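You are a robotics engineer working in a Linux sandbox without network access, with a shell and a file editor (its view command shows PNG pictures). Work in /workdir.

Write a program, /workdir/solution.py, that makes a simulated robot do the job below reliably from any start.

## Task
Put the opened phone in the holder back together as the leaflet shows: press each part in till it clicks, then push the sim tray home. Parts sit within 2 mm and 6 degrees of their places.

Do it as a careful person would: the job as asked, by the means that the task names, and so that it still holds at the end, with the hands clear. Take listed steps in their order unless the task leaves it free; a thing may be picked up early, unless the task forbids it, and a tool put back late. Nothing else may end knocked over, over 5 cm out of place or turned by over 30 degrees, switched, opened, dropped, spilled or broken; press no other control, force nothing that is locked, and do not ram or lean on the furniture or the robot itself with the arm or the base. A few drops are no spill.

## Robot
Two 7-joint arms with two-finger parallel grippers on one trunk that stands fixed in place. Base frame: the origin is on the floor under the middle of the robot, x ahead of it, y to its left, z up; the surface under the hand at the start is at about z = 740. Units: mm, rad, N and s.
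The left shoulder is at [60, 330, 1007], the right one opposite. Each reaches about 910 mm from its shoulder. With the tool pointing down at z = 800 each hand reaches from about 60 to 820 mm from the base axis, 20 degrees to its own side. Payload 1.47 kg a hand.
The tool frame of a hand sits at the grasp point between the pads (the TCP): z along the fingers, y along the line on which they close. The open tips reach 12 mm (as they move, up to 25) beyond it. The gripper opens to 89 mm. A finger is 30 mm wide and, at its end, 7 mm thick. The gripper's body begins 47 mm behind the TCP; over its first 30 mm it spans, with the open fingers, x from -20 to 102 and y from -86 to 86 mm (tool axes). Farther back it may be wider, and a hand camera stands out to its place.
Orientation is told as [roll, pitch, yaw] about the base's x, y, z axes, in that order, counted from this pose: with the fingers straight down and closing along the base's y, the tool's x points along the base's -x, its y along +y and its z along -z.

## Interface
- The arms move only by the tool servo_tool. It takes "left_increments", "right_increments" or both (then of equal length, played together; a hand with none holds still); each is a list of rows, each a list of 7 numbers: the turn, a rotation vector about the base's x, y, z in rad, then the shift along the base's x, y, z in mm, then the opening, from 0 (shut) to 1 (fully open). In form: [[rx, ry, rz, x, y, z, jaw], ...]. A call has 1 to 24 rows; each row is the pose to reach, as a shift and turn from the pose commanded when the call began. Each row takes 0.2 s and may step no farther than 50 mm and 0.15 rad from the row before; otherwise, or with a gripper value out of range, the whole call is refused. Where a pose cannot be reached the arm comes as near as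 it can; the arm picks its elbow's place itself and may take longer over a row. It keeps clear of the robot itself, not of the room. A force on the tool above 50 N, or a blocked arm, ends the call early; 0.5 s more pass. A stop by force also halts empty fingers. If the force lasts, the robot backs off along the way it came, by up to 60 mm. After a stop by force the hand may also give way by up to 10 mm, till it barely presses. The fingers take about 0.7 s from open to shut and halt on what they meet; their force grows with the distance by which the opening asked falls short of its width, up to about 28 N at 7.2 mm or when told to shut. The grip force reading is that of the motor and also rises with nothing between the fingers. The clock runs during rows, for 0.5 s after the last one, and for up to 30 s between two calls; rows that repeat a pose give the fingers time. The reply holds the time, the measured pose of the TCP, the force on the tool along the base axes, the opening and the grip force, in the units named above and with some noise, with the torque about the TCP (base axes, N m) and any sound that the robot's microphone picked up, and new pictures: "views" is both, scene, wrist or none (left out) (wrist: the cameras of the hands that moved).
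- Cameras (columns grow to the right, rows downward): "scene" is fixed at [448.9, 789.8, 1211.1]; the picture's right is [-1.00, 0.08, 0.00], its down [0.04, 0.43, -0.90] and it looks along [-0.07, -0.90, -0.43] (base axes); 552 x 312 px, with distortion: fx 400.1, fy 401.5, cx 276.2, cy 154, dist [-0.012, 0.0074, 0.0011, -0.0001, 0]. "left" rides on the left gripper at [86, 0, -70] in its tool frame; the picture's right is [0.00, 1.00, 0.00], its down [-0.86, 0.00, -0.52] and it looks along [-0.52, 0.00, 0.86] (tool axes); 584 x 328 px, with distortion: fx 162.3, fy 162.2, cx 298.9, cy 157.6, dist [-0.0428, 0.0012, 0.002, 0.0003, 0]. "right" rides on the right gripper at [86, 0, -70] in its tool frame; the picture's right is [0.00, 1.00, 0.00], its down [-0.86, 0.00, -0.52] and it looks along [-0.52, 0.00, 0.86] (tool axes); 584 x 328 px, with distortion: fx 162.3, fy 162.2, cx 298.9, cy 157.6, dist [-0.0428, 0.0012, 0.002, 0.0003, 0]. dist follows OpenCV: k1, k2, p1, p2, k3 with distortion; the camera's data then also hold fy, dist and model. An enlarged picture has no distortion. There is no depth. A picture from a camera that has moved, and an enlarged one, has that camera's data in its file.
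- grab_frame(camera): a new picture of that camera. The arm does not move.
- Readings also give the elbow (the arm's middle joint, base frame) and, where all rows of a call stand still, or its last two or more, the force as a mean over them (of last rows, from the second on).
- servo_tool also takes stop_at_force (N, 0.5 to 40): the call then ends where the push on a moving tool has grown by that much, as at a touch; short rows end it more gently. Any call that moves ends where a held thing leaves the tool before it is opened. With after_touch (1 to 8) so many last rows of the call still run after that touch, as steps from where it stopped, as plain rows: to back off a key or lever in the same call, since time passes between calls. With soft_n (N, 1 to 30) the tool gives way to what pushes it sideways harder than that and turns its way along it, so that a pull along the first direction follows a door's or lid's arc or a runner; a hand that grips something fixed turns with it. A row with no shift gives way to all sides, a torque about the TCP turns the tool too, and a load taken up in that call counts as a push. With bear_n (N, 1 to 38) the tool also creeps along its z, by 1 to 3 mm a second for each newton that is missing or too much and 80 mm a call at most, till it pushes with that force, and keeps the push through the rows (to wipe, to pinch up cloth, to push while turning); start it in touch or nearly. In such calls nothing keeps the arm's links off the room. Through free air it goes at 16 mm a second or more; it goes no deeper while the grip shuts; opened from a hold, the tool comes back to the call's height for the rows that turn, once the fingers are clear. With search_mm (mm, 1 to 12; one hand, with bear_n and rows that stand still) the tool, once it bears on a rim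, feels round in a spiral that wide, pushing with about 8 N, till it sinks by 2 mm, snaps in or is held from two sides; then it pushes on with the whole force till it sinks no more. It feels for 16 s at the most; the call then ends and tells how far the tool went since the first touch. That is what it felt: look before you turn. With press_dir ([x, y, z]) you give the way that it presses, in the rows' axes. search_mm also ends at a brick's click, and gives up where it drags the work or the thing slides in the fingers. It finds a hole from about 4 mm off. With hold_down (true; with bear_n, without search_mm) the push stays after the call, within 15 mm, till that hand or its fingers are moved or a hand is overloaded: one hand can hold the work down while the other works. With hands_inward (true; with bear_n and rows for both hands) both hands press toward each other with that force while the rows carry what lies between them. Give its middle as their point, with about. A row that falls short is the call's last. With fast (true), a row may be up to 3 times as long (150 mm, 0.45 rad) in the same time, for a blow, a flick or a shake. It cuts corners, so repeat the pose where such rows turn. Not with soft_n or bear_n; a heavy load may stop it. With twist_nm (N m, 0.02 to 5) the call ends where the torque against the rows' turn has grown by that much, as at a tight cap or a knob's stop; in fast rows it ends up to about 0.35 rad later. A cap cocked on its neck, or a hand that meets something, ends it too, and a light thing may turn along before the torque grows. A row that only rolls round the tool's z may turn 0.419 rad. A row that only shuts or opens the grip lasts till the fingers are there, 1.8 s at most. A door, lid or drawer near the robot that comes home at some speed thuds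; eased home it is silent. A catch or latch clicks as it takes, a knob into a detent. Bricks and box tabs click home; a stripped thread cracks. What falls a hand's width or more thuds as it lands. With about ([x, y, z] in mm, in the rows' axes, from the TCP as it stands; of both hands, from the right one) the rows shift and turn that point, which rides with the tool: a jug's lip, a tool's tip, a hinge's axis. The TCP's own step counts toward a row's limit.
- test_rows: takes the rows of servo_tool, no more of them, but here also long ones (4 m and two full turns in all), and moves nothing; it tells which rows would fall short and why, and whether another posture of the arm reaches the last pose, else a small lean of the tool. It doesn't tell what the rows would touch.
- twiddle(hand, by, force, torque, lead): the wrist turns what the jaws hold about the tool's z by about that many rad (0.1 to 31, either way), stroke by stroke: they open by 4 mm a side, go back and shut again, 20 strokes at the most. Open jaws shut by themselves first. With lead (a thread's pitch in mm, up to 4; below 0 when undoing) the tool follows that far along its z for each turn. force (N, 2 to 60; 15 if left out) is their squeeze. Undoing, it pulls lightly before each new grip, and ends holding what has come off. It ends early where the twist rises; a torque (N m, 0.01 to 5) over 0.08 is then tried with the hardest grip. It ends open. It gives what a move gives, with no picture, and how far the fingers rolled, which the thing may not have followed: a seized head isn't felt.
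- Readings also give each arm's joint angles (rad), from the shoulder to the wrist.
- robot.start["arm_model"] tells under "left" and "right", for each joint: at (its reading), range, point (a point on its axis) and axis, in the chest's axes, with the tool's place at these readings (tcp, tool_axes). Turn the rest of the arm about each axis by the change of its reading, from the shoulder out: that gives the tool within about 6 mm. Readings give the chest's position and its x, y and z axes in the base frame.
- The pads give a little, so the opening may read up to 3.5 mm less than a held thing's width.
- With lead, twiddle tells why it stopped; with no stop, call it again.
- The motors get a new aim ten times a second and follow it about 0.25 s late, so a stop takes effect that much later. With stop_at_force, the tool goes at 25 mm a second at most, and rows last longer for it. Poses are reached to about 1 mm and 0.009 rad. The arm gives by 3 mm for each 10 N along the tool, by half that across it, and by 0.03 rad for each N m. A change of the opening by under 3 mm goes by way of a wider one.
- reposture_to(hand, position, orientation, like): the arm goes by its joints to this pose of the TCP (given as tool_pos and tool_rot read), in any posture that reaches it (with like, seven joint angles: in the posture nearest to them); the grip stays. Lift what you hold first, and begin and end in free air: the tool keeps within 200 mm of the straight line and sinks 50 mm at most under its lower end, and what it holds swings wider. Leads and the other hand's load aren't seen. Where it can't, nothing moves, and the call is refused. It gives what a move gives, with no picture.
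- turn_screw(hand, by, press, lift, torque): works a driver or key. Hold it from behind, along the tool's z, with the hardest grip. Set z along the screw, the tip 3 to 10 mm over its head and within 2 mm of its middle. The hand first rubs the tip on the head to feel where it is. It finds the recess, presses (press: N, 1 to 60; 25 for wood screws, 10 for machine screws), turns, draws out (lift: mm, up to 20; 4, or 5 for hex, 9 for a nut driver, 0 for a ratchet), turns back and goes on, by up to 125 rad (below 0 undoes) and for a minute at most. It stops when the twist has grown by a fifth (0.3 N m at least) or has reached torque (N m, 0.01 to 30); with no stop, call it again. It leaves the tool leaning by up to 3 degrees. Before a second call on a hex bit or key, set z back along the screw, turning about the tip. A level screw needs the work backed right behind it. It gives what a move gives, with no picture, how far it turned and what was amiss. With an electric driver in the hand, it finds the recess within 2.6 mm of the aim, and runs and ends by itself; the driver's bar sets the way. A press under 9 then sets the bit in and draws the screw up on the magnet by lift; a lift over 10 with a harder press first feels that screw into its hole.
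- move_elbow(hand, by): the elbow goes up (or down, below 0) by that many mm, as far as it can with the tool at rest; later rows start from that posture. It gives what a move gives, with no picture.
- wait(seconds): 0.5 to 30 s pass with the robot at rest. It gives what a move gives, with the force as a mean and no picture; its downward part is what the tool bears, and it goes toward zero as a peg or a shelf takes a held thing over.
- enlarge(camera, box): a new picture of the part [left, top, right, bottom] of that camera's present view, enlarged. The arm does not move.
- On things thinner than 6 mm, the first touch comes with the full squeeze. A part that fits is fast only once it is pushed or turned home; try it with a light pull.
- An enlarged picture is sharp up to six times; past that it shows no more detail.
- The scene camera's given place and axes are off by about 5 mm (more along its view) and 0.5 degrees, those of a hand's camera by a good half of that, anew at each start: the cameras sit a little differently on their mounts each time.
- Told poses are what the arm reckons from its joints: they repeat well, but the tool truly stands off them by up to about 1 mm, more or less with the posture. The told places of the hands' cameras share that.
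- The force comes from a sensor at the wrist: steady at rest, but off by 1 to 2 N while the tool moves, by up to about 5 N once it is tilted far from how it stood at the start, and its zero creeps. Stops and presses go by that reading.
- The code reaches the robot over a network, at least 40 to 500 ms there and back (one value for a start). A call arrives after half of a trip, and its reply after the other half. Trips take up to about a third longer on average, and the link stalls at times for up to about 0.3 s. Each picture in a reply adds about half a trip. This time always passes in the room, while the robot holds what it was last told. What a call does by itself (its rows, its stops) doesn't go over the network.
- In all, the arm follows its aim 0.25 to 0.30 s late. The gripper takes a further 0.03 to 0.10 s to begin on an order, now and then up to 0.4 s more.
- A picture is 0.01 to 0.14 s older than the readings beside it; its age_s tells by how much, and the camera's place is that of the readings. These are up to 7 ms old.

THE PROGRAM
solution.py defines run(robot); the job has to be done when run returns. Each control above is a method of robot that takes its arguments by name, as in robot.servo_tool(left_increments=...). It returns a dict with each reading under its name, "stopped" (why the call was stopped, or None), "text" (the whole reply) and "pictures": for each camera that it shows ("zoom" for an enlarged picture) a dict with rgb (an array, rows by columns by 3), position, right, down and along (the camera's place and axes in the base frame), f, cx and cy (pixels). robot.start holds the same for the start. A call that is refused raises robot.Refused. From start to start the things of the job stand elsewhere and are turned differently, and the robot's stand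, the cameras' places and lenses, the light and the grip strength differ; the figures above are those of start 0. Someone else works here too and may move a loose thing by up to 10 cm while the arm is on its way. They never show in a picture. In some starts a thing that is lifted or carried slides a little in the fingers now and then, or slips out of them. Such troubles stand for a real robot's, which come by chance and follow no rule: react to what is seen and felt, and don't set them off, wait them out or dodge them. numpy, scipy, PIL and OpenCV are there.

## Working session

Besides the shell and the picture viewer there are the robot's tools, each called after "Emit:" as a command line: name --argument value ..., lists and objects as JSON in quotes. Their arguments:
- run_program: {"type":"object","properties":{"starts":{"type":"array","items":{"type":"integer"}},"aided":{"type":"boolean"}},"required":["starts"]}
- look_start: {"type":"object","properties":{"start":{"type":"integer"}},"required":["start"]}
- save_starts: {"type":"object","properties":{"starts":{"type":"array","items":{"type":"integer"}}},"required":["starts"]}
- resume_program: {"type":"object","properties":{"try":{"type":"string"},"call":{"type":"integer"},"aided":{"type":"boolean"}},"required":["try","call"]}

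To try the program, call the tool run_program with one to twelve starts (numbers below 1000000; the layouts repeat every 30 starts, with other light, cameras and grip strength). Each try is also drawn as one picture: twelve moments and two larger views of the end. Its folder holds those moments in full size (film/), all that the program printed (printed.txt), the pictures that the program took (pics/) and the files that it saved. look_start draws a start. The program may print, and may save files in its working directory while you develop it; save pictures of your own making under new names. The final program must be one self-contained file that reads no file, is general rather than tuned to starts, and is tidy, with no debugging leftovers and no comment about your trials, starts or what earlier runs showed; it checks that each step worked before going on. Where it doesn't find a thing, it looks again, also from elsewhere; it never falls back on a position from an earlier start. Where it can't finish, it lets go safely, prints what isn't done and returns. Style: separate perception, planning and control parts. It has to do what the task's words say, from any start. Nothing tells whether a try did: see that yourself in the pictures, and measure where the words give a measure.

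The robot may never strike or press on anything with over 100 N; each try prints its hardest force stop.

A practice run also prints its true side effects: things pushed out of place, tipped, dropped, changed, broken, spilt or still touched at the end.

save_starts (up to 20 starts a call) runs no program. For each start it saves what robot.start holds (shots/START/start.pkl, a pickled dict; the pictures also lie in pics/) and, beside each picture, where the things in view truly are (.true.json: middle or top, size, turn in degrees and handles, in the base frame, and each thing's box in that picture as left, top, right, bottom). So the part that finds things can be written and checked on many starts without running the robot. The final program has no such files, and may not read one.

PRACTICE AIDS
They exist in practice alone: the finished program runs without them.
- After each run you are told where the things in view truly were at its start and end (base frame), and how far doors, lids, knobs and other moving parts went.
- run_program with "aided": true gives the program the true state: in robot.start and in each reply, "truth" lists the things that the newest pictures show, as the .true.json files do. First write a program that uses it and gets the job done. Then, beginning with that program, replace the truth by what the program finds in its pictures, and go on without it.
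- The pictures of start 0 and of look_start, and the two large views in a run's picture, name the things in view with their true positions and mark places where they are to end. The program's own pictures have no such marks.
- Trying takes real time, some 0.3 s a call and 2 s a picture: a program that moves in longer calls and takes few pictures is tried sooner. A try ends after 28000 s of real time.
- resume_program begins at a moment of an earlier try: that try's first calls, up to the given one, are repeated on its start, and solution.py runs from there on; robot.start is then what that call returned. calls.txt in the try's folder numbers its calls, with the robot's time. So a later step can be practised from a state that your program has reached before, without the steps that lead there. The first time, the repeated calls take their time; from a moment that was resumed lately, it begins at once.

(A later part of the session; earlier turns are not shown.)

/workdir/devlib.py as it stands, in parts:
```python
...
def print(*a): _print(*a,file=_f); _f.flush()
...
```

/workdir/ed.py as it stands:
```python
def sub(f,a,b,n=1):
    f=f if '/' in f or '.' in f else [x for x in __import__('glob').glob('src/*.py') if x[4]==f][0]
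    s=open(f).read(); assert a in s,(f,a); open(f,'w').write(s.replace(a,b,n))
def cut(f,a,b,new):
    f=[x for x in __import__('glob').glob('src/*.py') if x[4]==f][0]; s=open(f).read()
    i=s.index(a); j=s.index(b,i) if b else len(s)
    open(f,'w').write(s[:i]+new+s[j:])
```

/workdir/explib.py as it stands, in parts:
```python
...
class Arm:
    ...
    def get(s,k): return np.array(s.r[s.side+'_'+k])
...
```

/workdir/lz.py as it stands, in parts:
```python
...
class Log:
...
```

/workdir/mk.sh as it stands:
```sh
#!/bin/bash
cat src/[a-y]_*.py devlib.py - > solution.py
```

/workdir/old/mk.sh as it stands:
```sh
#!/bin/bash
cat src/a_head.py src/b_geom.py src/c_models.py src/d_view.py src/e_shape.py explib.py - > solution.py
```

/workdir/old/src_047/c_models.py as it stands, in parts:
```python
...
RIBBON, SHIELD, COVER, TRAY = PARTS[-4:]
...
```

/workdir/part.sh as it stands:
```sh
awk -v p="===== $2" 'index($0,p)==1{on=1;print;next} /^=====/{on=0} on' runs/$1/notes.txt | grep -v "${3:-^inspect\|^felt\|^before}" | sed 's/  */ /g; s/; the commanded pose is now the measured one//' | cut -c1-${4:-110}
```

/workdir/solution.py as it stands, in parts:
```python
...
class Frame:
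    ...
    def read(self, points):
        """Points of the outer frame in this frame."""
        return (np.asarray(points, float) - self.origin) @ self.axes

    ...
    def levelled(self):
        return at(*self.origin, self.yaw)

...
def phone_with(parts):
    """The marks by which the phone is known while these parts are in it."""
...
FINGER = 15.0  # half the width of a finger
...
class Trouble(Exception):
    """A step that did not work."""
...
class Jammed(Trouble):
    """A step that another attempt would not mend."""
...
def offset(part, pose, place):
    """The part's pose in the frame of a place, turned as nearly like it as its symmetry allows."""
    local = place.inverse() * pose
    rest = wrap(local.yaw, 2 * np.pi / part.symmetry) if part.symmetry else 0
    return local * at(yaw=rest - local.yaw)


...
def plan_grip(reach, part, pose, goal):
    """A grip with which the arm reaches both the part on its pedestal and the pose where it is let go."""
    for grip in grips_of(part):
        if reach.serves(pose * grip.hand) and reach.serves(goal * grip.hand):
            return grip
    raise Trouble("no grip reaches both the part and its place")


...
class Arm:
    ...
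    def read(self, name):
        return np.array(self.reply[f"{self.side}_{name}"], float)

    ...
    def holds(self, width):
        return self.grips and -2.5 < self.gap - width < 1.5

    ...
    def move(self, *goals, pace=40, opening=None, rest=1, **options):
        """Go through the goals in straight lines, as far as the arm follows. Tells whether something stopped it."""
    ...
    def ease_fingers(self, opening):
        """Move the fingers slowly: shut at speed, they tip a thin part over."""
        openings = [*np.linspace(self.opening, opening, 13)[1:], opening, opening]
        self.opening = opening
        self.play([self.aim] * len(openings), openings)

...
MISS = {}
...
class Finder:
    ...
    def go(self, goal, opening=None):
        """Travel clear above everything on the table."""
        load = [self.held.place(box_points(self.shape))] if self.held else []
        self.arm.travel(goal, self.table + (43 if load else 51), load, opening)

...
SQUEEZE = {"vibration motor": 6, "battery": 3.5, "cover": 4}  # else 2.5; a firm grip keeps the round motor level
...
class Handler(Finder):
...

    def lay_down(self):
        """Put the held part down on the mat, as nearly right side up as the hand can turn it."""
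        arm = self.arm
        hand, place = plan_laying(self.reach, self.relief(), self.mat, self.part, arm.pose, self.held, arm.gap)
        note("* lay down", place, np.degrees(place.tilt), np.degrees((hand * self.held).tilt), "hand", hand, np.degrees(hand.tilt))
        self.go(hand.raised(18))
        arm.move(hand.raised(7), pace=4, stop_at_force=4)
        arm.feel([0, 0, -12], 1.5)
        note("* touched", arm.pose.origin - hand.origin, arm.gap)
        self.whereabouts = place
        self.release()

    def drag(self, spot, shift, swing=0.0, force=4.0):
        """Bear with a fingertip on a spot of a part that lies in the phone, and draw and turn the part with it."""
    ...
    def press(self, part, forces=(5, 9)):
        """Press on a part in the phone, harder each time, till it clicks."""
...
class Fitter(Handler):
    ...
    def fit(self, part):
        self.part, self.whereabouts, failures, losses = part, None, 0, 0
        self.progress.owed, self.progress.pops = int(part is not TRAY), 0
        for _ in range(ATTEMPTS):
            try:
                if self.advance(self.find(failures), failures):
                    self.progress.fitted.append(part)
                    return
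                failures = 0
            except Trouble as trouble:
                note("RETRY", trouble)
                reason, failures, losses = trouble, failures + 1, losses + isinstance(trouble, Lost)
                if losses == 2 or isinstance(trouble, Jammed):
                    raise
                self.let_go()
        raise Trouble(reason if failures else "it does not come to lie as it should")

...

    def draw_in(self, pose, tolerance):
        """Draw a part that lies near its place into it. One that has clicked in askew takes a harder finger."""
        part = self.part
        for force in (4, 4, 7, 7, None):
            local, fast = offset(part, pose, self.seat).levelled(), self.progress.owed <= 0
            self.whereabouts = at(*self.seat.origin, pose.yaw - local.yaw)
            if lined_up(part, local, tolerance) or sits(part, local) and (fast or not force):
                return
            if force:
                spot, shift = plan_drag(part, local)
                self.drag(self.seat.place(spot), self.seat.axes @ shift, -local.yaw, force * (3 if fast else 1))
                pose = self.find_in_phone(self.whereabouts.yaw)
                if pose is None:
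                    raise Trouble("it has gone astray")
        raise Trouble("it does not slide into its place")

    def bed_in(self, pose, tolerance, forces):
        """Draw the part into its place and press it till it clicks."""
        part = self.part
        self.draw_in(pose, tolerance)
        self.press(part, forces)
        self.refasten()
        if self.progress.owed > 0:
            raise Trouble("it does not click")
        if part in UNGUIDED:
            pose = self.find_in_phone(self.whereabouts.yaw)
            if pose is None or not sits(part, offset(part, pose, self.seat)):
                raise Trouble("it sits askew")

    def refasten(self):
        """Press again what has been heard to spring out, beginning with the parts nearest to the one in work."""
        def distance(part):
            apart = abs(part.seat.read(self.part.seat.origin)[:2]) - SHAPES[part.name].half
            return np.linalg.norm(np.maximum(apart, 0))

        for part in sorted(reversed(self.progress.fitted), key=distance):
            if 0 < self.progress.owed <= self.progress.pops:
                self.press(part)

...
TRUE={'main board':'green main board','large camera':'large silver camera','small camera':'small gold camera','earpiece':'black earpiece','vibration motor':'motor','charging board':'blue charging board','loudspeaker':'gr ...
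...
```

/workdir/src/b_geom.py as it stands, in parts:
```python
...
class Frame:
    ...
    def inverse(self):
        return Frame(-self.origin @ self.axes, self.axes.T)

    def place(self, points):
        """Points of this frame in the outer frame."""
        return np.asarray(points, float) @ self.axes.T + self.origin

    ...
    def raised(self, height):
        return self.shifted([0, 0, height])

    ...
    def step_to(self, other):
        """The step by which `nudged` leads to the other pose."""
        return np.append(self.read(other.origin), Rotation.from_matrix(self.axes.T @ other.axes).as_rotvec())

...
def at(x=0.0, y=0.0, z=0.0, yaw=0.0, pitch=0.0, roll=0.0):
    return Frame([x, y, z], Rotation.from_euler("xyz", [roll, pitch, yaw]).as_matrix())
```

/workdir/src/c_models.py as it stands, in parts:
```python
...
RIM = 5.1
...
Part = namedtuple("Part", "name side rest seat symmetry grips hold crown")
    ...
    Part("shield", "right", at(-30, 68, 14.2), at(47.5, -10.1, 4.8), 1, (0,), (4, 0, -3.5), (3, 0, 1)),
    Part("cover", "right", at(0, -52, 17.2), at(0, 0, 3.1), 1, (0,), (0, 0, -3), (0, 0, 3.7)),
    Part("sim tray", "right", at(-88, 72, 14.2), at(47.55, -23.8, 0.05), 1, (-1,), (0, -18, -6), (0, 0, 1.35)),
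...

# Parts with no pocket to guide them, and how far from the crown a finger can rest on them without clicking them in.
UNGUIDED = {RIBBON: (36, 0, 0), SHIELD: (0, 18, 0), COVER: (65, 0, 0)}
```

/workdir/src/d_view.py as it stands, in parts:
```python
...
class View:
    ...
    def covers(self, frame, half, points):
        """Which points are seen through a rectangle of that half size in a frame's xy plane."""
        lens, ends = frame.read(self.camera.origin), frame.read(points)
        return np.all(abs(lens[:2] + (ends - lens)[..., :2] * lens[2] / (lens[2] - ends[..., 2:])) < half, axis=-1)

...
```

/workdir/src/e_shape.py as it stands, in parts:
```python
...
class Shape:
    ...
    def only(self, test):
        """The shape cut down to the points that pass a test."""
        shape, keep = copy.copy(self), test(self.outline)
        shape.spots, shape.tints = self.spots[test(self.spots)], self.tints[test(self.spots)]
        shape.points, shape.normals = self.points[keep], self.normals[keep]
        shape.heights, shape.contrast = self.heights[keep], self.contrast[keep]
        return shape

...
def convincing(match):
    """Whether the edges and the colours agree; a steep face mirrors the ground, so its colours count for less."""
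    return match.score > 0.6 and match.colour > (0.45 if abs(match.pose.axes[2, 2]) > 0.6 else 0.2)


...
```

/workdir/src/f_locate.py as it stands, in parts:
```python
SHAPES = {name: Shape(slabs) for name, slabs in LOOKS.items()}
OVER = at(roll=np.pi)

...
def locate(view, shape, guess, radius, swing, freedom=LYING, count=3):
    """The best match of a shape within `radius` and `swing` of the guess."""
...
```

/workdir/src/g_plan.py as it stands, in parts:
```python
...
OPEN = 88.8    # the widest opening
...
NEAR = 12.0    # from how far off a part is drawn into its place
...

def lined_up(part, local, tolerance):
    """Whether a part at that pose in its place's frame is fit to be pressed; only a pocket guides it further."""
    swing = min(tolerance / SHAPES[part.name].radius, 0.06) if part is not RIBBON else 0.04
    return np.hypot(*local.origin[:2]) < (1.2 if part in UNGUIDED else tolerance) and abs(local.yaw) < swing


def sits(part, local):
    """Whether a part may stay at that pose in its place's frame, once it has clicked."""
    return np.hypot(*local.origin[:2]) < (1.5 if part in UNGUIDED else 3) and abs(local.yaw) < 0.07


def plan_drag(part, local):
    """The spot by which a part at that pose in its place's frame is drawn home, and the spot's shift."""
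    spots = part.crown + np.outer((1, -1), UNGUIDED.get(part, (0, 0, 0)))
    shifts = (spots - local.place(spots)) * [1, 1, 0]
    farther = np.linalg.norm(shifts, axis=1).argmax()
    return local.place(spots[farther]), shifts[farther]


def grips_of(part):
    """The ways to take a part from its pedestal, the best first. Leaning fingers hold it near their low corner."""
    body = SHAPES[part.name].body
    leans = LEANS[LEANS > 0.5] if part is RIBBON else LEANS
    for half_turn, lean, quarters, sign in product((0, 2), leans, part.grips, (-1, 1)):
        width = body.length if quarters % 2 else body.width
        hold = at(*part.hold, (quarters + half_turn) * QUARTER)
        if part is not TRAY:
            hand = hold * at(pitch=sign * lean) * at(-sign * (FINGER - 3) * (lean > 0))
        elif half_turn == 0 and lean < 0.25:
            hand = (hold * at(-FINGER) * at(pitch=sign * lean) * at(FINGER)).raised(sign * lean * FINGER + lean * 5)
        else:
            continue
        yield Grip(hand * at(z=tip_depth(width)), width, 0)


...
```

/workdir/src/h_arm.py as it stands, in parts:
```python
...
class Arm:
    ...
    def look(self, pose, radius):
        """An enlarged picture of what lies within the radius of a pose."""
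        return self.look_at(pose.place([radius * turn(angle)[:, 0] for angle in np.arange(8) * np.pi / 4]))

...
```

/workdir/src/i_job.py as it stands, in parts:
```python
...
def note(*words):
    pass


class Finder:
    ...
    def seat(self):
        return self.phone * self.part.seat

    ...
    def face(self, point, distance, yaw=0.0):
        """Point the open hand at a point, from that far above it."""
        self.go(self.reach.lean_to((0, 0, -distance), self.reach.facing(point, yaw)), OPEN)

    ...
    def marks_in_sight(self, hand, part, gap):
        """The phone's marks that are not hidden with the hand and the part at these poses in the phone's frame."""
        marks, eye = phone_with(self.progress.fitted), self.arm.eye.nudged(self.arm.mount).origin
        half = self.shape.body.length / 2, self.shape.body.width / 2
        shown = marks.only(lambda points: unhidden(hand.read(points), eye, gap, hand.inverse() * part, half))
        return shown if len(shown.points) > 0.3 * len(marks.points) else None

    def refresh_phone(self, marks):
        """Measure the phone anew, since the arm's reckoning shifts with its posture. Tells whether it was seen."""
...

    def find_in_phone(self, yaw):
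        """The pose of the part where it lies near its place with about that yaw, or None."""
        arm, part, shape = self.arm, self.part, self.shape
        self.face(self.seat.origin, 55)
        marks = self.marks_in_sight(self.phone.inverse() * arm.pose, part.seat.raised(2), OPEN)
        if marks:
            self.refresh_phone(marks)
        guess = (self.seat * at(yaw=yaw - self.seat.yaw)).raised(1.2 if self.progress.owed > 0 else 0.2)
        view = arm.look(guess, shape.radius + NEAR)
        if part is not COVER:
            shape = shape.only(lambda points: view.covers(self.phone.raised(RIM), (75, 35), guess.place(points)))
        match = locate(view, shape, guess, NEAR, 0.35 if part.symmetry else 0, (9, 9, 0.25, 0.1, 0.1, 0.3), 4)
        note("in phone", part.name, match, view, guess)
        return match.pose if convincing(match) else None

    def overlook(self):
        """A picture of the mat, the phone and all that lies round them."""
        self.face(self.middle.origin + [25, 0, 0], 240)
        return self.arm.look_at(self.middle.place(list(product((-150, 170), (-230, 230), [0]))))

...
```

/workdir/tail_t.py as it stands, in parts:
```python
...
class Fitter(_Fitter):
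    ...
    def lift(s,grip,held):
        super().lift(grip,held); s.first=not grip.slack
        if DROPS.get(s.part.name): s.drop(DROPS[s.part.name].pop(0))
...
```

```bash
cd /workdir; cp -r src old/src_049; cat ed.py; cat > t2.py <<'E'
from ed import *
sub('c','Part("cover", "right", at(0, -52, 17.2), at(0, 0, 3.1), 1, (0,),','Part("cover", "right", at(0, -52, 17.2), at(0, 0, 3.1), 1, (2,),')
sub('c','''# Parts with no pocket to guide them, and how far from the crown a finger can rest on them without clicking them in.
UNGUIDED = {RIBBON: (36, 0, 0), SHIELD: (0, 18, 0), COVER: (65, 0, 0)}''',
'''# Parts with no pocket to guide them, and how far off they may lie, in mm and in rad, when they are pressed.
UNGUIDED = {RIBBON: (2.4, 0.05), SHIELD: (2.4, 0.07), COVER: (1.3, 0.02)}''')
cut('g','def lined_up(','def grips_of(','''def lined_up(part, local, tolerance):
    """Whether a part at that pose in its place's frame is fit to be pressed."""
    distance, swing = UNGUIDED.get(part, (tolerance, min(tolerance / SHAPES[part.name].radius, 0.06)))
    return np.hypot(*local.origin[:2]) < distance and abs(local.yaw) < swing


def sits(part, local):
    """Whether a part may stay at that pose in its place's frame. As it clicks it is drawn in, but not turned."""
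    return np.hypot(*local.origin[:2]) < (1.8 if part is COVER else 3) and abs(local.yaw) < 0.095


def plan_drag(part, local):
    """The spot by which a part at that pose in its place's frame is drawn home, and the spot's shift.

    The ribbon is drawn by an end: a finger on its middle would click it in as it lies.
    """
    spots = part.crown + np.outer((1, -1), (36 * (part is RIBBON), 0, 0))
    shifts = (spots - local.place(spots)) * [1, 1, 0]
    farther = np.linalg.norm(shifts, axis=1).argmax()
    return local.place(spots[farther]), shifts[farther]


''')
sub('i','''        return shown if len(shown.points) > 0.3 * len(marks.points) else None''','''        return shown if len(shown.points) > 0.3 * len(marks.points) and self.part is not COVER else None''')
cut('i','    def find_in_phone(','    def overlook(','''    def face_seat(self):
        """Look down on the part's place; on that of the cover from the end with the lenses, which show how it lies."""
        self.face(self.seat.origin, 55, np.pi * (self.part is COVER))

    def find_in_phone(self, yaw):
        """The pose of the part where it lies near its place with about that yaw, or None."""
        arm, part, shape = self.arm, self.part, self.shape
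        self.face_seat()
        marks = self.marks_in_sight(self.phone.inverse() * arm.pose, part.seat.raised(2), OPEN)
        if marks:
            self.refresh_phone(marks)
        guess = (self.seat * at(yaw=yaw - self.seat.yaw)).raised(1.2 if self.progress.owed > 0 else 0.2)
        view = arm.look(guess, shape.radius + NEAR)
        if part is COVER:  # its outline runs into the phone's
            shape = LENSES
        else:
            shape = shape.only(lambda points: view.covers(self.phone.raised(RIM), (75, 35), guess.place(points)))
        match = locate(view, shape, guess, NEAR, 0.35 if part.symmetry else 0, (9, 9, 0.25, 0.1, 0.1, 0.3), 4)
        note("in phone", part.name, match, view, guess)
        return match.pose if convincing(match) else None

''')
E
python t2.py; cat > t1.py <<'E'
from lz import *
sh=SHAPES['cover']; isl=sh.only(lambda p:p[:,2]>4)
L=Log('049_start310'); e=L[56]; v=e['view']; P=e['pose']
for d in [(0,0,0),(3,0,0),(-3,2,0),(6,-5,.05),(-9,3,-.08),(2,10,0.1),(0,0,.2)]:
  g=P*at(d[0],d[1],0,d[2]).inverse()
  for fr in [(9,9,.25,.1,.1,.3),(9,9,.25,.01,.01,.3)]:
    m=locate(v,isl,g,12,.35,fr,4); print(d,P.step_to(m.pose)*[1,1,1,57,57,57],'%.2f %.2f'%(m.score,m.colour))
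E
sed -i 's/^OVER = at(roll=np.pi)/LENSES = SHAPES["cover"].only(lambda points: points[:, 2] > 4)\nOVER = at(roll=np.pi)/' src/f_locate.py; python t1.py
```

```text
def sub(f,a,b,n=1):
    f=f if '/' in f or '.' in f else [x for x in __import__('glob').glob('src/*.py') if x[4]==f][0]
    s=open(f).read(); assert a in s,(f,a); open(f,'w').write(s.replace(a,b,n))
def cut(f,a,b,new):
    f=[x for x in __import__('glob').glob('src/*.py') if x[4]==f][0]; s=open(f).read()
    i=s.index(a); j=s.index(b,i) if b else len(s)
    open(f,'w').write(s[:i]+new+s[j:])
(0, 0, 0) [-0.14 -0.06 -0.05 -0.82  0.1   0.12] 1.00 0.98
(0, 0, 0) [-0.12 -0.1  -0.13 -0.29  0.32  0.2 ] 1.00 0.98
(3, 0, 0) [-0.14 -0.05 -0.06 -0.86  0.07  0.1 ] 1.00 0.98
(3, 0, 0) [-0.12 -0.09 -0.13 -0.29  0.31  0.19] 1.00 0.98
(-3, 2, 0) [-0.14 -0.06 -0.06 -0.83  0.09  0.12] 1.00 0.98
(-3, 2, 0) [-0.11 -0.1  -0.13 -0.29  0.32  0.2 ] 1.00 0.98
(6, -5, 0.05) [-0.14 -0.05 -0.06 -0.86  0.06  0.1 ] 1.00 0.98
(6, -5, 0.05) [-0.12 -0.08 -0.13 -0.29  0.31  0.18] 1.00 0.98
(-9, 3, -0.08) [-0.13 -0.08 -0.06 -0.77  0.13  0.14] 1.00 0.98
(-9, 3, -0.08) [-0.12 -0.1  -0.12 -0.29  0.32  0.2 ] 1.00 0.98
(2, 10, 0.1) [-0.13 -0.08 -0.05 -0.77  0.14  0.14] 1.00 0.98
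(2, 10, 0.1) [-0.12 -0.1  -0.13 -0.29  0.32  0.2 ] 1.00 0.98
(0, 0, 0.2) [-0.14 -0.05 -0.05 -0.84  0.08  0.11] 1.00 0.98
(0, 0, 0.2) [-0.12 -0.09 -0.13 -0.29  0.32  0.2 ] 1.00 0.98
```

```bash
cd /workdir; cat > t2.py <<'E'
from ed import *
cut('j','    def draw_in(','    def refasten(','''    def draw_in(self, pose, tolerance):
        """Bring a part that lies near its place into it."""
        part = self.part
        for force in (4, 4, 5, 7, None):
            local = offset(part, pose, self.seat).levelled()
            self.whereabouts = at(*self.seat.origin, pose.yaw - local.yaw)
            if self.progress.owed <= 0 or lined_up(part, local, tolerance) or sits(part, local) and not force:
                return
            if not force:
                raise Trouble("it does not slide into its place")
            if part is COVER and abs(local.origin[1]) + FINGER * abs(local.yaw) < 6:
                self.reset_cover(local.origin[0])
            else:
                spot, shift = plan_drag(part, local)
                self.drag(self.seat.place(spot), self.seat.axes @ shift, -local.yaw, force)
            pose = self.find_in_phone(self.whereabouts.yaw)
            if pose is None:
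                raise Trouble("it has gone astray")

    def bed_in(self, pose, tolerance, forces):
        """Bring the part into its place and press it till it clicks."""
        part = self.part
        self.draw_in(pose, tolerance)
        self.press(part, forces)
        self.refasten()
        if self.progress.owed > 0:
            raise Trouble("it does not click")
        if part in UNGUIDED:
            looks = (self.find_in_phone(self.whereabouts.yaw) for _ in range(3))
            if not any(pose and sits(part, offset(part, pose, self.seat)) for pose in looks):
                raise Jammed("it has clicked in askew")

''')
sub('j','''    def lay_down(self):''','''    def reset_cover(self, along):
        """Lift the cover where it lies that far along the phone, and set it down anew.

        The shutting fingers square it with the phone's sides. They stay too high to take hold of the phone.
        """
        arm, pose = self.arm, self.seat * at(along, 0, 2.1)
        grip = plan_grip(self.reach, COVER, pose, self.seat)
        self.go((pose * grip.hand).raised(12), OPEN)
        if arm.move(pose * grip.hand, pace=3.5, stop_at_force=3):
            raise Trouble("the fingers met something on their way down")
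        note("* open", arm.read("wrist_force"))
        arm.ease_fingers(grip.width - SQUEEZE["cover"])
        note("* squared", arm.gap, arm.read("grip_force"), arm.read("wrist_force"), (pose * grip.hand).step_to(arm.pose)[:3])
        if not arm.holds(grip.width):
            raise Trouble("it is caught on the phone's rim")
        self.lift(grip, arm.pose.inverse() * pose.raised(-1))
        note("* lifted", arm.read("wrist_force"))
        self.set_down(grip, self.seat)

    def lay_down(self):''')
sub('j','''        self.progress.owed, self.progress.pops = int(part is not TRAY), 0
''','''        self.progress.owed, self.progress.pops = int(part is not TRAY), 0
        if part is COVER:  # it will hide the phone
            self.face_seat()
            self.refresh_phone(phone_with(self.progress.fitted))
''')
E
python t2.py
cat > tail_c.py <<'E'
# cover experiment: set down off its place on purpose, let draw_in mend it, grip again, repeat; press at the end
import random
_F2=Fitter; ROUNDS=4
class Fitter(_F2):
    def truly(s,tag):
        r=s.arm.robot.grab_frame(camera=s.arm.side).get('truth',[])
        g=lambda n:next((np.array(t['centre']+[t['yaw']]) for t in r if n in t['name']),np.full(4,np.nan))
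        note('* true',tag,g(TRUE[s.part.name])-g('opened teal phone')-[*s.part.seat.origin[:2],0,0],g('opened teal phone'))
    def find_in_phone(s,yaw):
        p=super().find_in_phone(yaw)
        if s.part in UNGUIDED: s.truly('')
        return p
    def set_down(s,grip,place):
        if s.part is COVER and getattr(s,'miss',None): place=place*at(*s.miss); note('* MISS',np.array(s.miss)); s.miss=None
        super().set_down(grip,place)
    def draw_in(s,pose,tol):
        global ROUNDS
        super().draw_in(pose,tol)
        while s.part is COVER and ROUNDS and s.progress.owed>0:
            ROUNDS-=1; a=rnd.uniform(0,6.28); r=rnd.choice((2,2.7,3.5,5)); s.miss=(r*np.cos(a),r*np.sin(a))
            note('-- round'); s.reset_cover(0); super().draw_in(s.find_in_phone(s.whereabouts.yaw),tol)
_run2=run
def run(robot):
    global rnd
    rnd=random.Random(int(robot.start['pictures']['left']['rgb'].astype(int).sum()))
    MISS.update({'ribbon':(rnd.uniform(-2,2),rnd.uniform(-2,2),0,rnd.choice((-1,1))*rnd.uniform(.1,.27))})
    _run2(robot)
E
(cat tail_t.py tail_c.py; echo "LIMIT=1100; ATTEMPTS=5; ONLY=['battery','ribbon','cover']") | ./mk.sh; python -c "import ast;ast.parse(open('solution.py').read())"
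```

```text
(no output)
```

```bash
cd /workdir; (cat tail_t.py tail_c.py; echo "LIMIT=1200; ATTEMPTS=5; ONLY=['main board','charging board','battery','ribbon','shield','cover']") | ./mk.sh
```

```text
(no output)
```

Emit:
run_program --starts '[402,403,405,409,412,417,418,419]' --aided true

```text
start 402: the program ran to its end; ended at 773 s after 447 calls; force stops 0; side effects: none; picture: runs/050_start402/film.png
truly, at the start (base frame, mm): loaded sim tray middle [592.0, -266.0, 755.0], turned -85.0 degrees; green main board middle [762.0, 177.0, 755.0], turned -112.0 degrees; large silver camera middle [737.0, 112.0, 757.0], turned -112.0 degrees; blue charging board middle [651.0, 222.0, 756.0], turned -112.0 degrees; grey loudspeaker middle [625.0, 156.0, 756.0], turned -112.0 degrees; silver phone battery middle [738.0, -258.0, 756.0], turned -85.0 degrees; orange ribbon link middle [699.0, 181.0, 754.0], turned -22.0 degrees; black board shield middle [651.0, -265.0, 755.0], turned -85.0 degrees; teal back cover middle [690.0, -382.0, 759.0], turned -85.0 degrees; opened teal phone middle [660.0, -100.0, 772.0], turned -90.0 degrees; blue small parts mat middle [686.0, 148.0, 747.0], turned -112.0 degrees; blue large parts mat middle [686.0, -330.0, 750.0], turned -85.0 degrees
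truly, at the end (base frame, mm): loaded sim tray middle [592.0, -266.0, 755.0], turned -85.0 degrees; green main board middle [707.0, -110.0, 773.0], turned -89.0 degrees; large silver camera middle [737.0, 112.0, 757.0], turned -112.0 degrees; small gold camera middle [716.0, 61.0, 756.0], turned -112.0 degrees; black earpiece middle [661.0, 83.0, 756.0], turned -112.0 degrees; round vibration motor middle [605.0, 105.0, 756.0], turned -112.0 degrees; blue charging board middle [594.0, -96.0, 772.0], turned -91.0 degrees; grey loudspeaker middle [625.0, 156.0, 756.0], turned -112.0 degrees; silver phone battery middle [647.0, -100.0, 772.0], turned -90.0 degrees; orange ribbon link middle [646.0, -95.0, 774.0], turned -90.0 degrees; black board shield middle [707.0, -110.0, 775.0], turned -91.0 degrees; teal back cover middle [656.0, -104.0, 774.0], turned -90.0 degrees; blue large parts mat middle [686.0, -330.0, 750.0], turned -85.0 degrees; blue small parts mat middle [686.0, 148.0, 747.0], turned -112.0 degrees; opened teal phone middle [660.0, -100.0, 772.0], turned -90.0 degrees
FAILED ['cover:False']
real 457 s

start 403: the program ran to its end; ended at 778 s after 482 calls; force stops 0; side effects: none; picture: runs/050_start403/film.png
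truly, at the start (base frame, mm): loaded sim tray middle [587.0, -136.0, 755.0], turned -101.0 degrees; green main board middle [616.0, 330.0, 755.0], turned -73.0 degrees; large silver camera middle [636.0, 263.0, 757.0], turned -73.0 degrees; small gold camera middle [652.0, 210.0, 756.0], turned -73.0 degrees; black earpiece middle [595.0, 193.0, 756.0], turned -73.0 degrees; blue charging board middle [501.0, 295.0, 756.0], turned -73.0 degrees; grey loudspeaker middle [522.0, 228.0, 756.0], turned -73.0 degrees; silver phone battery middle [730.0, -169.0, 756.0], turned -101.0 degrees; orange ribbon link middle [565.0, 293.0, 754.0], turned 17.0 degrees; black board shield middle [644.0, -152.0, 755.0], turned -101.0 degrees; teal back cover middle [650.0, -275.0, 759.0], turned -101.0 degrees; blue small parts mat middle [575.0, 260.0, 747.0], turned -73.0 degrees; opened teal phone middle [610.0, 50.0, 772.0], turned -90.0 degrees
truly, at the end (base frame, mm): loaded sim tray middle [587.0, -136.0, 755.0], turned -101.0 degrees; green main board middle [657.0, 41.0, 773.0], turned -90.0 degrees; large silver camera middle [637.0, 263.0, 757.0], turned -73.0 degrees; small gold camera middle [652.0, 210.0, 756.0], turned -73.0 degrees; black earpiece middle [595.0, 193.0, 756.0], turned -73.0 degrees; round vibration motor middle [537.0, 175.0, 756.0], turned -73.0 degrees; blue charging board middle [544.0, 55.0, 772.0], turned -89.0 degrees; grey loudspeaker middle [522.0, 228.0, 756.0], turned -73.0 degrees; silver phone battery middle [597.0, 51.0, 772.0], turned -90.0 degrees; orange ribbon link middle [596.0, 55.0, 774.0], turned -96.0 degrees; black board shield middle [657.0, 41.0, 775.0], turned -90.0 degrees; teal back cover middle [610.0, 51.0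, 775.0], turned -90.0 degrees; blue small parts mat middle [575.0, 260.0, 747.0], turned -73.0 degrees; blue large parts mat middle [660.0, -224.0, 750.0], turned -101.0 degrees; opened teal phone middle [610.0, 51.0, 772.0], turned -90.0 degrees
FAILED ['ribbon:False']
real 473 s

start 405: the program ran to its end; ended at 981 s after 482 calls; force stops 0; side effects: none; picture: runs/050_start405/film.png
truly, at the start (base frame, mm): loaded sim tray middle [512.0, -245.0, 755.0], turned -120.0 degrees; green main board middle [563.0, 237.0, 755.0], turned -79.0 degrees; large silver camera middle [576.0, 169.0, 757.0], turned -79.0 degrees; small gold camera middle [587.0, 115.0, 756.0], turned -79.0 degrees; black earpiece middle [528.0, 103.0, 756.0], turned -79.0 degrees; blue charging board middle [445.0, 214.0, 756.0], turned -79.0 degrees; grey loudspeaker middle [459.0, 145.0, 756.0], turned -79.0 degrees; silver phone battery middle [637.0, -321.0, 756.0], turned -120.0 degrees; orange ribbon link middle [508.0, 206.0, 754.0], turned 11.0 degrees; black board shield middle [561.0, -277.0, 755.0], turned -120.0 degrees; teal back cover middle [527.0, -397.0, 759.0], turned -120.0 degrees; blue small parts mat middle [514.0, 172.0, 747.0], turned -79.0 degrees; opened teal phone middle [510.0, -100.0, 772.0], turned -90.0 degrees
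truly, at the end (base frame, mm): loaded sim tray middle [512.0, -245.0, 755.0], turned -120.0 degrees; large silver camera middle [576.0, 169.0, 757.0], turned -79.0 degrees; small gold camera middle [587.0, 115.0, 756.0], turned -79.0 degrees; black earpiece middle [528.0, 103.0, 756.0], turned -79.0 degrees; round vibration motor middle [469.0, 91.0, 756.0], turned -79.0 degrees; grey loudspeaker middle [459.0, 145.0, 756.0], turned -79.0 degrees; orange ribbon link middle [500.0, 162.0, 745.0], turned -158.0 degrees; teal back cover middle [510.0, -101.0, 778.0], turned -90.0 degrees; blue large parts mat middle [553.0, -351.0, 750.0], turned -120.0 degrees; blue small parts mat middle [514.0, 172.0, 747.0], turned -79.0 degrees; opened teal phone middle [510.0, -99.0, 774.0], turned -90.0 degrees
FAILED ['ribbon:False', 'cover:False']
real 585 s

start 409: the program ran to its end; ended at 754 s after 450 calls; force stops 0; side effects: none; picture: runs/050_start409/film.png
truly, at the start (base frame, mm): loaded sim tray middle [571.0, -196.0, 755.0], turned -93.0 degrees; green main board middle [641.0, 262.0, 755.0], turned -70.0 degrees; large silver camera middle [664.0, 196.0, 757.0], turned -70.0 degrees; small gold camera middle [683.0, 144.0, 756.0], turned -70.0 degrees; blue charging board middle [528.0, 222.0, 756.0], turned -70.0 degrees; grey loudspeaker middle [551.0, 156.0, 756.0], turned -70.0 degrees; silver phone battery middle [717.0, -208.0, 756.0], turned -93.0 degrees; orange ribbon link middle [591.0, 223.0, 754.0], turned 20.0 degrees; black board shield middle [629.0, -203.0, 755.0], turned -93.0 degrees; teal back cover middle [651.0, -325.0, 759.0], turned -93.0 degrees; blue small parts mat middle [603.0, 190.0, 747.0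], turned -70.0 degrees; opened teal phone middle [660.0, 0.0, 772.0], turned -90.0 degrees; blue large parts mat middle [655.0, -273.0, 750.0], turned -93.0 degrees
truly, at the end (base frame, mm): loaded sim tray middle [571.0, -196.0, 755.0], turned -93.0 degrees; green main board middle [708.0, -10.0, 773.0], turned -90.0 degrees; large silver camera middle [664.0, 196.0, 757.0], turned -70.0 degrees; small gold camera middle [683.0, 144.0, 756.0], turned -70.0 degrees; black earpiece middle [626.0, 124.0, 756.0], turned -70.0 degrees; round vibration motor middle [570.0, 104.0, 756.0], turned -70.0 degrees; blue charging board middle [595.0, 4.0, 772.0], turned -89.0 degrees; grey loudspeaker middle [551.0, 156.0, 756.0], turned -70.0 degrees; silver phone battery middle [648.0, 0.0, 772.0], turned -90.0 degrees; orange ribbon link middle [647.0, 4.0, 774.0], turned -92.0 degrees; black board shield middle [707.0, -10.0, 775.0], turned -91.0 degrees; teal back cover middle [660.0, 0.0, 775.0], turned -90.0 degrees; blue large parts mat middle [655.0, -273.0, 750.0], turned -93.0 degrees; blue small parts mat middle [603.0, 190.0, 747.0], turned -70.0 degrees
FAILED []
real 457 s

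start 412: the program ran to its end; ended at 798 s after 473 calls; force stops 0; side effects: none; picture: runs/050_start412/film.png
truly, at the start (base frame, mm): loaded sim tray middle [515.0, -314.0, 755.0], turned -99.0 degrees; green main board middle [644.0, 82.0, 755.0], turned -118.0 degrees; large silver camera middle [611.0, 20.0, 757.0], turned -118.0 degrees; small gold camera middle [585.0, -29.0, 756.0], turned -118.0 degrees; black earpiece middle [532.0, 0.0, 756.0], turned -118.0 degrees; blue charging board middle [538.0, 138.0, 756.0], turned -118.0 degrees; grey loudspeaker middle [505.0, 76.0, 756.0], turned -118.0 degrees; silver phone battery middle [659.0, -340.0, 756.0], turned -99.0 degrees; orange ribbon link middle [582.0, 92.0, 754.0], turned -28.0 degrees; black board shield middle [572.0, -327.0, 755.0], turned -99.0 degrees; teal back cover middle [583.0, -450.0, 759.0], turned -99.0 degrees; opened teal phone middle [560.0, -150.0, 772.0], turned -90.0 degrees; blue large parts mat middle [591.0, -399.0, 750.0], turned -99.0 degrees; blue small parts mat middle [565.0, 61.0, 747.0], turned -118.0 degrees
truly, at the end (base frame, mm): loaded sim tray middle [515.0, -314.0, 755.0], turned -99.0 degrees; green main board middle [607.0, -160.0, 773.0], turned -90.0 degrees; large silver camera middle [611.0, 20.0, 757.0], turned -118.0 degrees; small gold camera middle [585.0, -29.0, 756.0], turned -118.0 degrees; black earpiece middle [532.0, 0.0, 756.0], turned -118.0 degrees; round vibration motor middle [479.0, 28.0, 756.0], turned -118.0 degrees; blue charging board middle [494.0, -146.0, 772.0], turned -90.0 degrees; grey loudspeaker middle [505.0, 76.0, 756.0], turned -118.0 degrees; silver phone battery middle [547.0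, -150.0, 772.0], turned -90.0 degrees; orange ribbon link middle [546.0, -146.0, 774.0], turned -107.0 degrees; black board shield middle [607.0, -160.0, 775.0], turned -89.0 degrees; teal back cover middle [560.0, -150.0, 775.0], turned -90.0 degrees; blue large parts mat middle [591.0, -399.0, 750.0], turned -99.0 degrees; opened teal phone middle [560.0, -150.0, 772.0], turned -90.0 degrees; blue small parts mat middle [565.0, 61.0, 747.0], turned -118.0 degrees; phone leaflet middle [916.0, -229.0, 873.0], turned -93.0 degrees
FAILED ['ribbon:False']
real 470 s

start 417: the program ran to its end; ended at 800 s after 481 calls; force stops 0; side effects: none; picture: runs/050_start417/film.png
truly, at the start (base frame, mm): loaded sim tray middle [594.0, -88.0, 755.0], turned -113.0 degrees; green main board middle [756.0, 322.0, 755.0], turned -109.0 degrees; large silver camera middle [734.0, 256.0, 757.0], turned -109.0 degrees; small gold camera middle [716.0, 204.0, 756.0], turned -109.0 degrees; blue charging board middle [643.0, 361.0, 756.0], turned -109.0 degrees; grey loudspeaker middle [620.0, 295.0, 756.0], turned -109.0 degrees; silver phone battery middle [726.0, -150.0, 756.0], turned -113.0 degrees; orange ribbon link middle [693.0, 322.0, 754.0], turned -19.0 degrees; black board shield middle [645.0, -115.0, 755.0], turned -113.0 degrees; teal back cover middle [625.0, -237.0, 759.0], turned -113.0 degrees; blue small parts mat middle [682.0, 289.0, 747.0], turned -109.0 degrees; blue large parts mat middle [646.0, -189.0, 750.0], turned -113.0 degrees; opened teal phone middle [660.0, 50.0, 772.0], turned -90.0 degrees
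truly, at the end (base frame, mm): loaded sim tray middle [594.0, -88.0, 755.0], turned -113.0 degrees; green main board middle [708.0, 40.0, 773.0], turned -90.0 degrees; large silver camera middle [734.0, 256.0, 757.0], turned -109.0 degrees; small gold camera middle [716.0, 204.0, 756.0], turned -109.0 degrees; black earpiece middle [659.0, 223.0, 756.0], turned -109.0 degrees; round vibration motor middle [602.0, 243.0, 756.0], turned -109.0 degrees; blue charging board middle [595.0, 54.0, 772.0], turned -90.0 degrees; grey loudspeaker middle [620.0, 295.0, 756.0], turned -109.0 degrees; silver phone battery middle [648.0, 50.0, 772.0], turned -90.0 degrees; orange ribbon link middle [647.0, 54.0, 774.0], turned -76.0 degrees; black board shield middle [707.0, 40.0, 775.0], turned -89.0 degrees; teal back cover middle [660.0, 50.0, 775.0], turned -90.0 degrees; blue small parts mat middle [682.0, 289.0, 747.0], turned -109.0 degrees; blue large parts mat middle [646.0, -189.0, 750.0], turned -113.0 degrees; opened teal phone middle [660.0, 50.0, 772.0], turned -90.0 degrees
FAILED ['ribbon:False']
real 505 s

start 418: the program ran to its end; ended at 801 s after 451 calls; force stops 0; side effects: none; picture: runs/050_start418/film.png
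truly, at the start (base frame, mm): loaded sim tray middle [376.0, -313.0, 755.0], turned -115.0 degrees; green main board middle [538.0, 141.0, 755.0], turned -86.0 degrees; large silver camera middle [543.0, 71.0, 757.0], turned -86.0 degrees; small gold camera middle [546.0, 16.0, 756.0], turned -86.0 degrees; blue charging board middle [418.0, 133.0, 756.0], turned -86.0 degrees; grey loudspeaker middle [423.0, 63.0, 756.0], turned -86.0 degrees; silver phone battery middle [507.0, -378.0, 756.0], turned -115.0 degrees; orange ribbon link middle [480.0, 117.0, 754.0], turned 4.0 degrees; black board shield middle [427.0, -341.0, 755.0], turned -115.0 degrees; teal back cover middle [404.0, -462.0, 759.0], turned -115.0 degrees; blue small parts mat middle [482.0, 82.0, 747.0], turned -86.0 degrees; opened teal phone middle [460.0, -150.0, 772.0], turned -90.0 degrees; blue large parts mat middle [426.0, -415.0, 750.0], turned -115.0 degrees; phone leaflet middle [731.0, -160.0, 873.0], turned -89.0 degrees
truly, at the end (base frame, mm): loaded sim tray middle [376.0, -313.0, 755.0], turned -115.0 degrees; green main board middle [508.0, -160.0, 773.0], turned -90.0 degrees; large silver camera middle [543.0, 71.0, 757.0], turned -86.0 degrees; small gold camera middle [546.0, 16.0, 756.0], turned -86.0 degrees; black earpiece middle [487.0, 12.0, 756.0], turned -86.0 degrees; round vibration motor middle [427.0, 8.0, 756.0], turned -86.0 degrees; blue charging board middle [395.0, -145.0, 772.0], turned -90.0 degrees; grey loudspeaker middle [423.0, 63.0, 756.0], turned -86.0 degrees; silver phone battery middle [448.0, -150.0, 772.0], turned -90.0 degrees; orange ribbon link middle [447.0, -145.0, 774.0], turned -87.0 degrees; black board shield middle [507.0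, -160.0, 775.0], turned -90.0 degrees; teal back cover middle [460.0, -150.0, 776.0], turned -90.0 degrees; blue large parts mat middle [426.0, -415.0, 750.0], turned -115.0 degrees; opened teal phone middle [460.0, -150.0, 772.0], turned -90.0 degrees; phone leaflet middle [731.0, -160.0, 873.0], turned -89.0 degrees; blue small parts mat middle [482.0, 82.0, 747.0], turned -86.0 degrees
FAILED ['cover:False']
real 492 s

start 419: the program ran to its end; ended at 820 s after 485 calls; force stops 0; side effects: none; picture: runs/050_start419/film.png
truly, at the start (base frame, mm): loaded sim tray middle [506.0, -242.0, 755.0], turned -81.0 degrees; green main board middle [589.0, 268.0, 755.0], turned -63.0 degrees; large silver camera middle [621.0, 205.0, 757.0], turned -63.0 degrees; small gold camera middle [646.0, 156.0, 756.0], turned -63.0 degrees; black earpiece middle [593.0, 129.0, 756.0], turned -63.0 degrees; blue charging board middle [482.0, 213.0, 756.0], turned -63.0 degrees; grey loudspeaker middle [514.0, 151.0, 756.0], turned -63.0 degrees; silver phone battery middle [651.0, -223.0, 756.0], turned -81.0 degrees; orange ribbon link middle [545.0, 223.0, 754.0], turned 27.0 degrees; black board shield middle [564.0, -237.0, 755.0], turned -81.0 degrees; teal back cover middle [613.0, -351.0, 759.0], turned -81.0 degrees; blue small parts mat middle [561.0, 191.0, 747.0], turned -63.0 degrees; opened teal phone middle [610.0, -50.0, 772.0], turned -90.0 degrees
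truly, at the end (base frame, mm): loaded sim tray middle [506.0, -242.0, 755.0], turned -81.0 degrees; green main board middle [658.0, -60.0, 773.0], turned -90.0 degrees; large silver camera middle [621.0, 205.0, 757.0], turned -63.0 degrees; small gold camera middle [646.0, 156.0, 756.0], turned -63.0 degrees; black earpiece middle [593.0, 129.0, 756.0], turned -63.0 degrees; round vibration motor middle [539.0, 102.0, 756.0], turned -63.0 degrees; blue charging board middle [545.0, -45.0, 772.0], turned -90.0 degrees; grey loudspeaker middle [514.0, 151.0, 756.0], turned -63.0 degrees; silver phone battery middle [598.0, -50.0, 772.0], turned -90.0 degrees; orange ribbon link middle [597.0, -45.0, 774.0], turned -91.0 degrees; black board shield middle [657.0, -60.0, 775.0], turned -90.0 degrees; teal back cover middle [610.0, -50.0, 775.0], turned -90.0 degrees; blue large parts mat middle [604.0, -299.0, 750.0], turned -81.0 degrees; blue small parts mat middle [561.0, 191.0, 747.0], turned -63.0 degrees; opened teal phone middle [610.0, -50.0, 772.0], turned -90.0 degrees
FAILED []
real 491 s
```

```bash
cd /workdir; for s in 402 403 405 409 412 417 418 419; do echo "## $s"; ./part.sh 050_start$s ribbon "^inspect\|^felt\|^before\|^approach\|^overview\|^grip\|^suspect\|^confirm\|^hunt\|^down\|^=====\|^\* true\|unwind" 100 | sed 's/ribbon //' | head -12; done
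```

```text
## 402
in hand [-0.1 -0. 0.4 -2.1 -0.1 -0. ] s0.69 c0.82 #24
in phone [ 0.1 0.1 0.1 -0.1 -0.3 3.7] s0.88 c1.00 #25
* dragged 4 [ 0. -2.41 0. ] -3.75 [2.3 2.2 2.4] False
in phone [-0.4 -0.3 0.1 0.2 -0.2 0.1] s0.86 c0.99 #26
 ! heard: snap
press 3 0.50 0
in phone [ 0.4 -0.1 0.1 0.2 -0.2 0.1] s0.88 c1.00 #27
## 403
in hand [ 0.3 -0. 0.5 -5.3 -0.8 0.1] s0.69 c0.78 #30
in phone [ 2.1 -0.4 0.1 -0.2 -0. -9.8] s0.91 c1.00 #31
 ! heard: snap
* dragged 4 [-1.58 6.49 0. ] 9.81 [ 0.6 -1.5 2.3] False
in phone [-0.2 0.6 0. 0.5 -0.1 -6.6] s0.86 c0.99 #32
press 3 0.65 0
in phone [-0.1 0.7 0. 0.4 -0. -6.5] s0.87 c0.99 #33
in phone [-0.2 0.6 0. 0.3 -0. -6.6] s0.88 c0.99 #34
in phone [-0.2 0.6 0. 0.2 0. -6.5] s0.88 c0.99 #35
RETRY it has clicked in askew
TROUBLE it has clicked in askew
* TRUTH [{'centre': [597.0, 55.0, 774.0], 'yaw': -96.0, 'tilt': 0, 'foot_top_z': [773.0, 775.0], 'si
## 405
 ! stopped in row 10 (left hand): the held thing left the tool [ 8.31 197.81 -2.41 0.52 0.17 1.04] 9
RETRY it left the fingers
mat [ 1. 0.1 -0. 0. 0. 0. ] s1.00 c0.88
blot 1.30 [506.01 162.61 750.6 ]
* both [506.1 164. 746.8 -64.1] s0.97 c0.95 5.19 0.01
* found [ -4.46 264.09 4.96] tilt 180 err [ 0. -0. 2.] true tilt 180 198s
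* pinch 10 63.00 [506.83 162.44 767.6 115.9 ] to None
* pinch short by 2.90 slack 4.30
 ! stopped in row 14 (left hand): the held thing left the tool [-0.29 0.13 0.09 0. 0. 0. ] 7.50 [-0.
RETRY it left the fingers
mat [ 0.8 0.4 0. 0. -0. 0. ] s1.00 c0.90
blot 1.29 [503.68 161.84 750.6 ]
## 409
in hand [-0.5 0.1 0.8 2.7 -0.1 0. ] s0.73 c0.81 #24
in phone [ 0.2 -0.3 0. -0.6 -0.3 2.9] s0.95 c0.99 #25
* dragged 4 [-0.29 2.2 0. ] -2.95 [ 0.6 -0.5 2.1] False
in phone [-0.1 -0.3 0. 0.9 -0.2 -2.2] s0.94 c1.00 #26
 ! heard: snap
press 3 0.01 0
in phone [-0.1 -0.5 0. -0.2 -0.1 -2.3] s0.92 c0.99 #27
## 412
in hand [ 0.7 -0.2 0.3 -3. -0.7 0.8] s0.73 c0.87 #26
in phone [ 2.9 -0.1 0.1 0.5 -0.6 -13.6] s0.89 c0.99 #27
* dragged 4 [-3.89 -8.32 0. ] 13.56 [-0.2 1.5 2.4] False
in phone [ 0.8 -4.3 -0. -1.1 0.7 -18.3] s0.95 c0.99 #28
 ! heard: snap
* dragged 4 [ 1.03 15.61 0. ] 18.32 [-1.7 -1.6 2.1] False
in phone [ -0.2 0.6 0. 0.5 -0.3 -17.1] s0.95 c0.99 #29
press 3 0.63 0
in phone [ -0.1 0.5 0. 0.4 -0.2 -17.1] s0.95 c0.99 #30
in phone [ 0. 0.5 0. 0.7 -0.5 -17.2] s0.92 c0.99 #31
in phone [ 0.1 0.5 0. 0.6 -0.5 -17.1] s0.91 c0.99 #32
RETRY it has clicked in askew
## 417
in hand [-0.4 -0.1 0.5 3.7 -0.2 0. ] s0.84 c0.94 #24
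in phone [-1.2 -2.5 0. -0.2 -0.1 12.2] s0.91 c0.99 #25
 ! heard: snap
* dragged 4 [ 0.4 10.14 0. ] -12.19 [ 0.1 -0.5 2.1] False
 ! heard: pop
in phone [-1.4 -0.2 -0. 1.8 0.2 12.6] s0.95 c0.99 #26
 ! heard: snap
* dragged 4 [0.55 8.06 0. ] -12.62 [ 0.4 -1.5 1.8] False
in phone [-0.6 0.6 0. 1. -0.3 13.8] s0.93 c0.99 #27
press 3 0.45 0
in phone [-0.5 0.5 0. 1. -0.2 13.8] s0.92 c0.99 #28
in phone [-0.6 0.5 0. 1. -0.2 13.8] s0.94 c0.99 #29
## 418
in hand [-0. 0.3 0.4 -1. -0.2 -0. ] s0.75 c0.83 #24
in phone [-0.1 0.5 0.1 -0.4 -0.4 10.6] s0.94 c0.99 #25
* dragged 4 [ 0.69 -7.16 0. ] -10.64 [0.4 1.3 2.5] False
in phone [-0.1 -0.2 0.1 -0.3 -0.4 2.7] s0.96 c0.99 #26
 ! heard: snap
press 3 0.71 0
in phone [-0.1 -0.2 0. 0.1 -0.4 2.7] s0.95 c0.99 #27
## 419
in hand [-0.4 0.1 0.5 -0.4 -0.5 0.1] s0.80 c0.74 #24
in phone [-1.4 -1.3 0.1 -0.1 -0.4 8.7] s0.97 c0.99 #25
* dragged 4 [0.97 6.75 0. ] -8.66 [ 0.5 -0.1 1.9] False
in phone [-0.1 0.5 0. 0.7 -0.1 -0.5] s0.90 c0.99 #26
 ! heard: snap
press 3 0.98 0
in phone [-0.1 -0. 0. -0.1 -0.1 -0.6] s0.92 c0.99 #27
```

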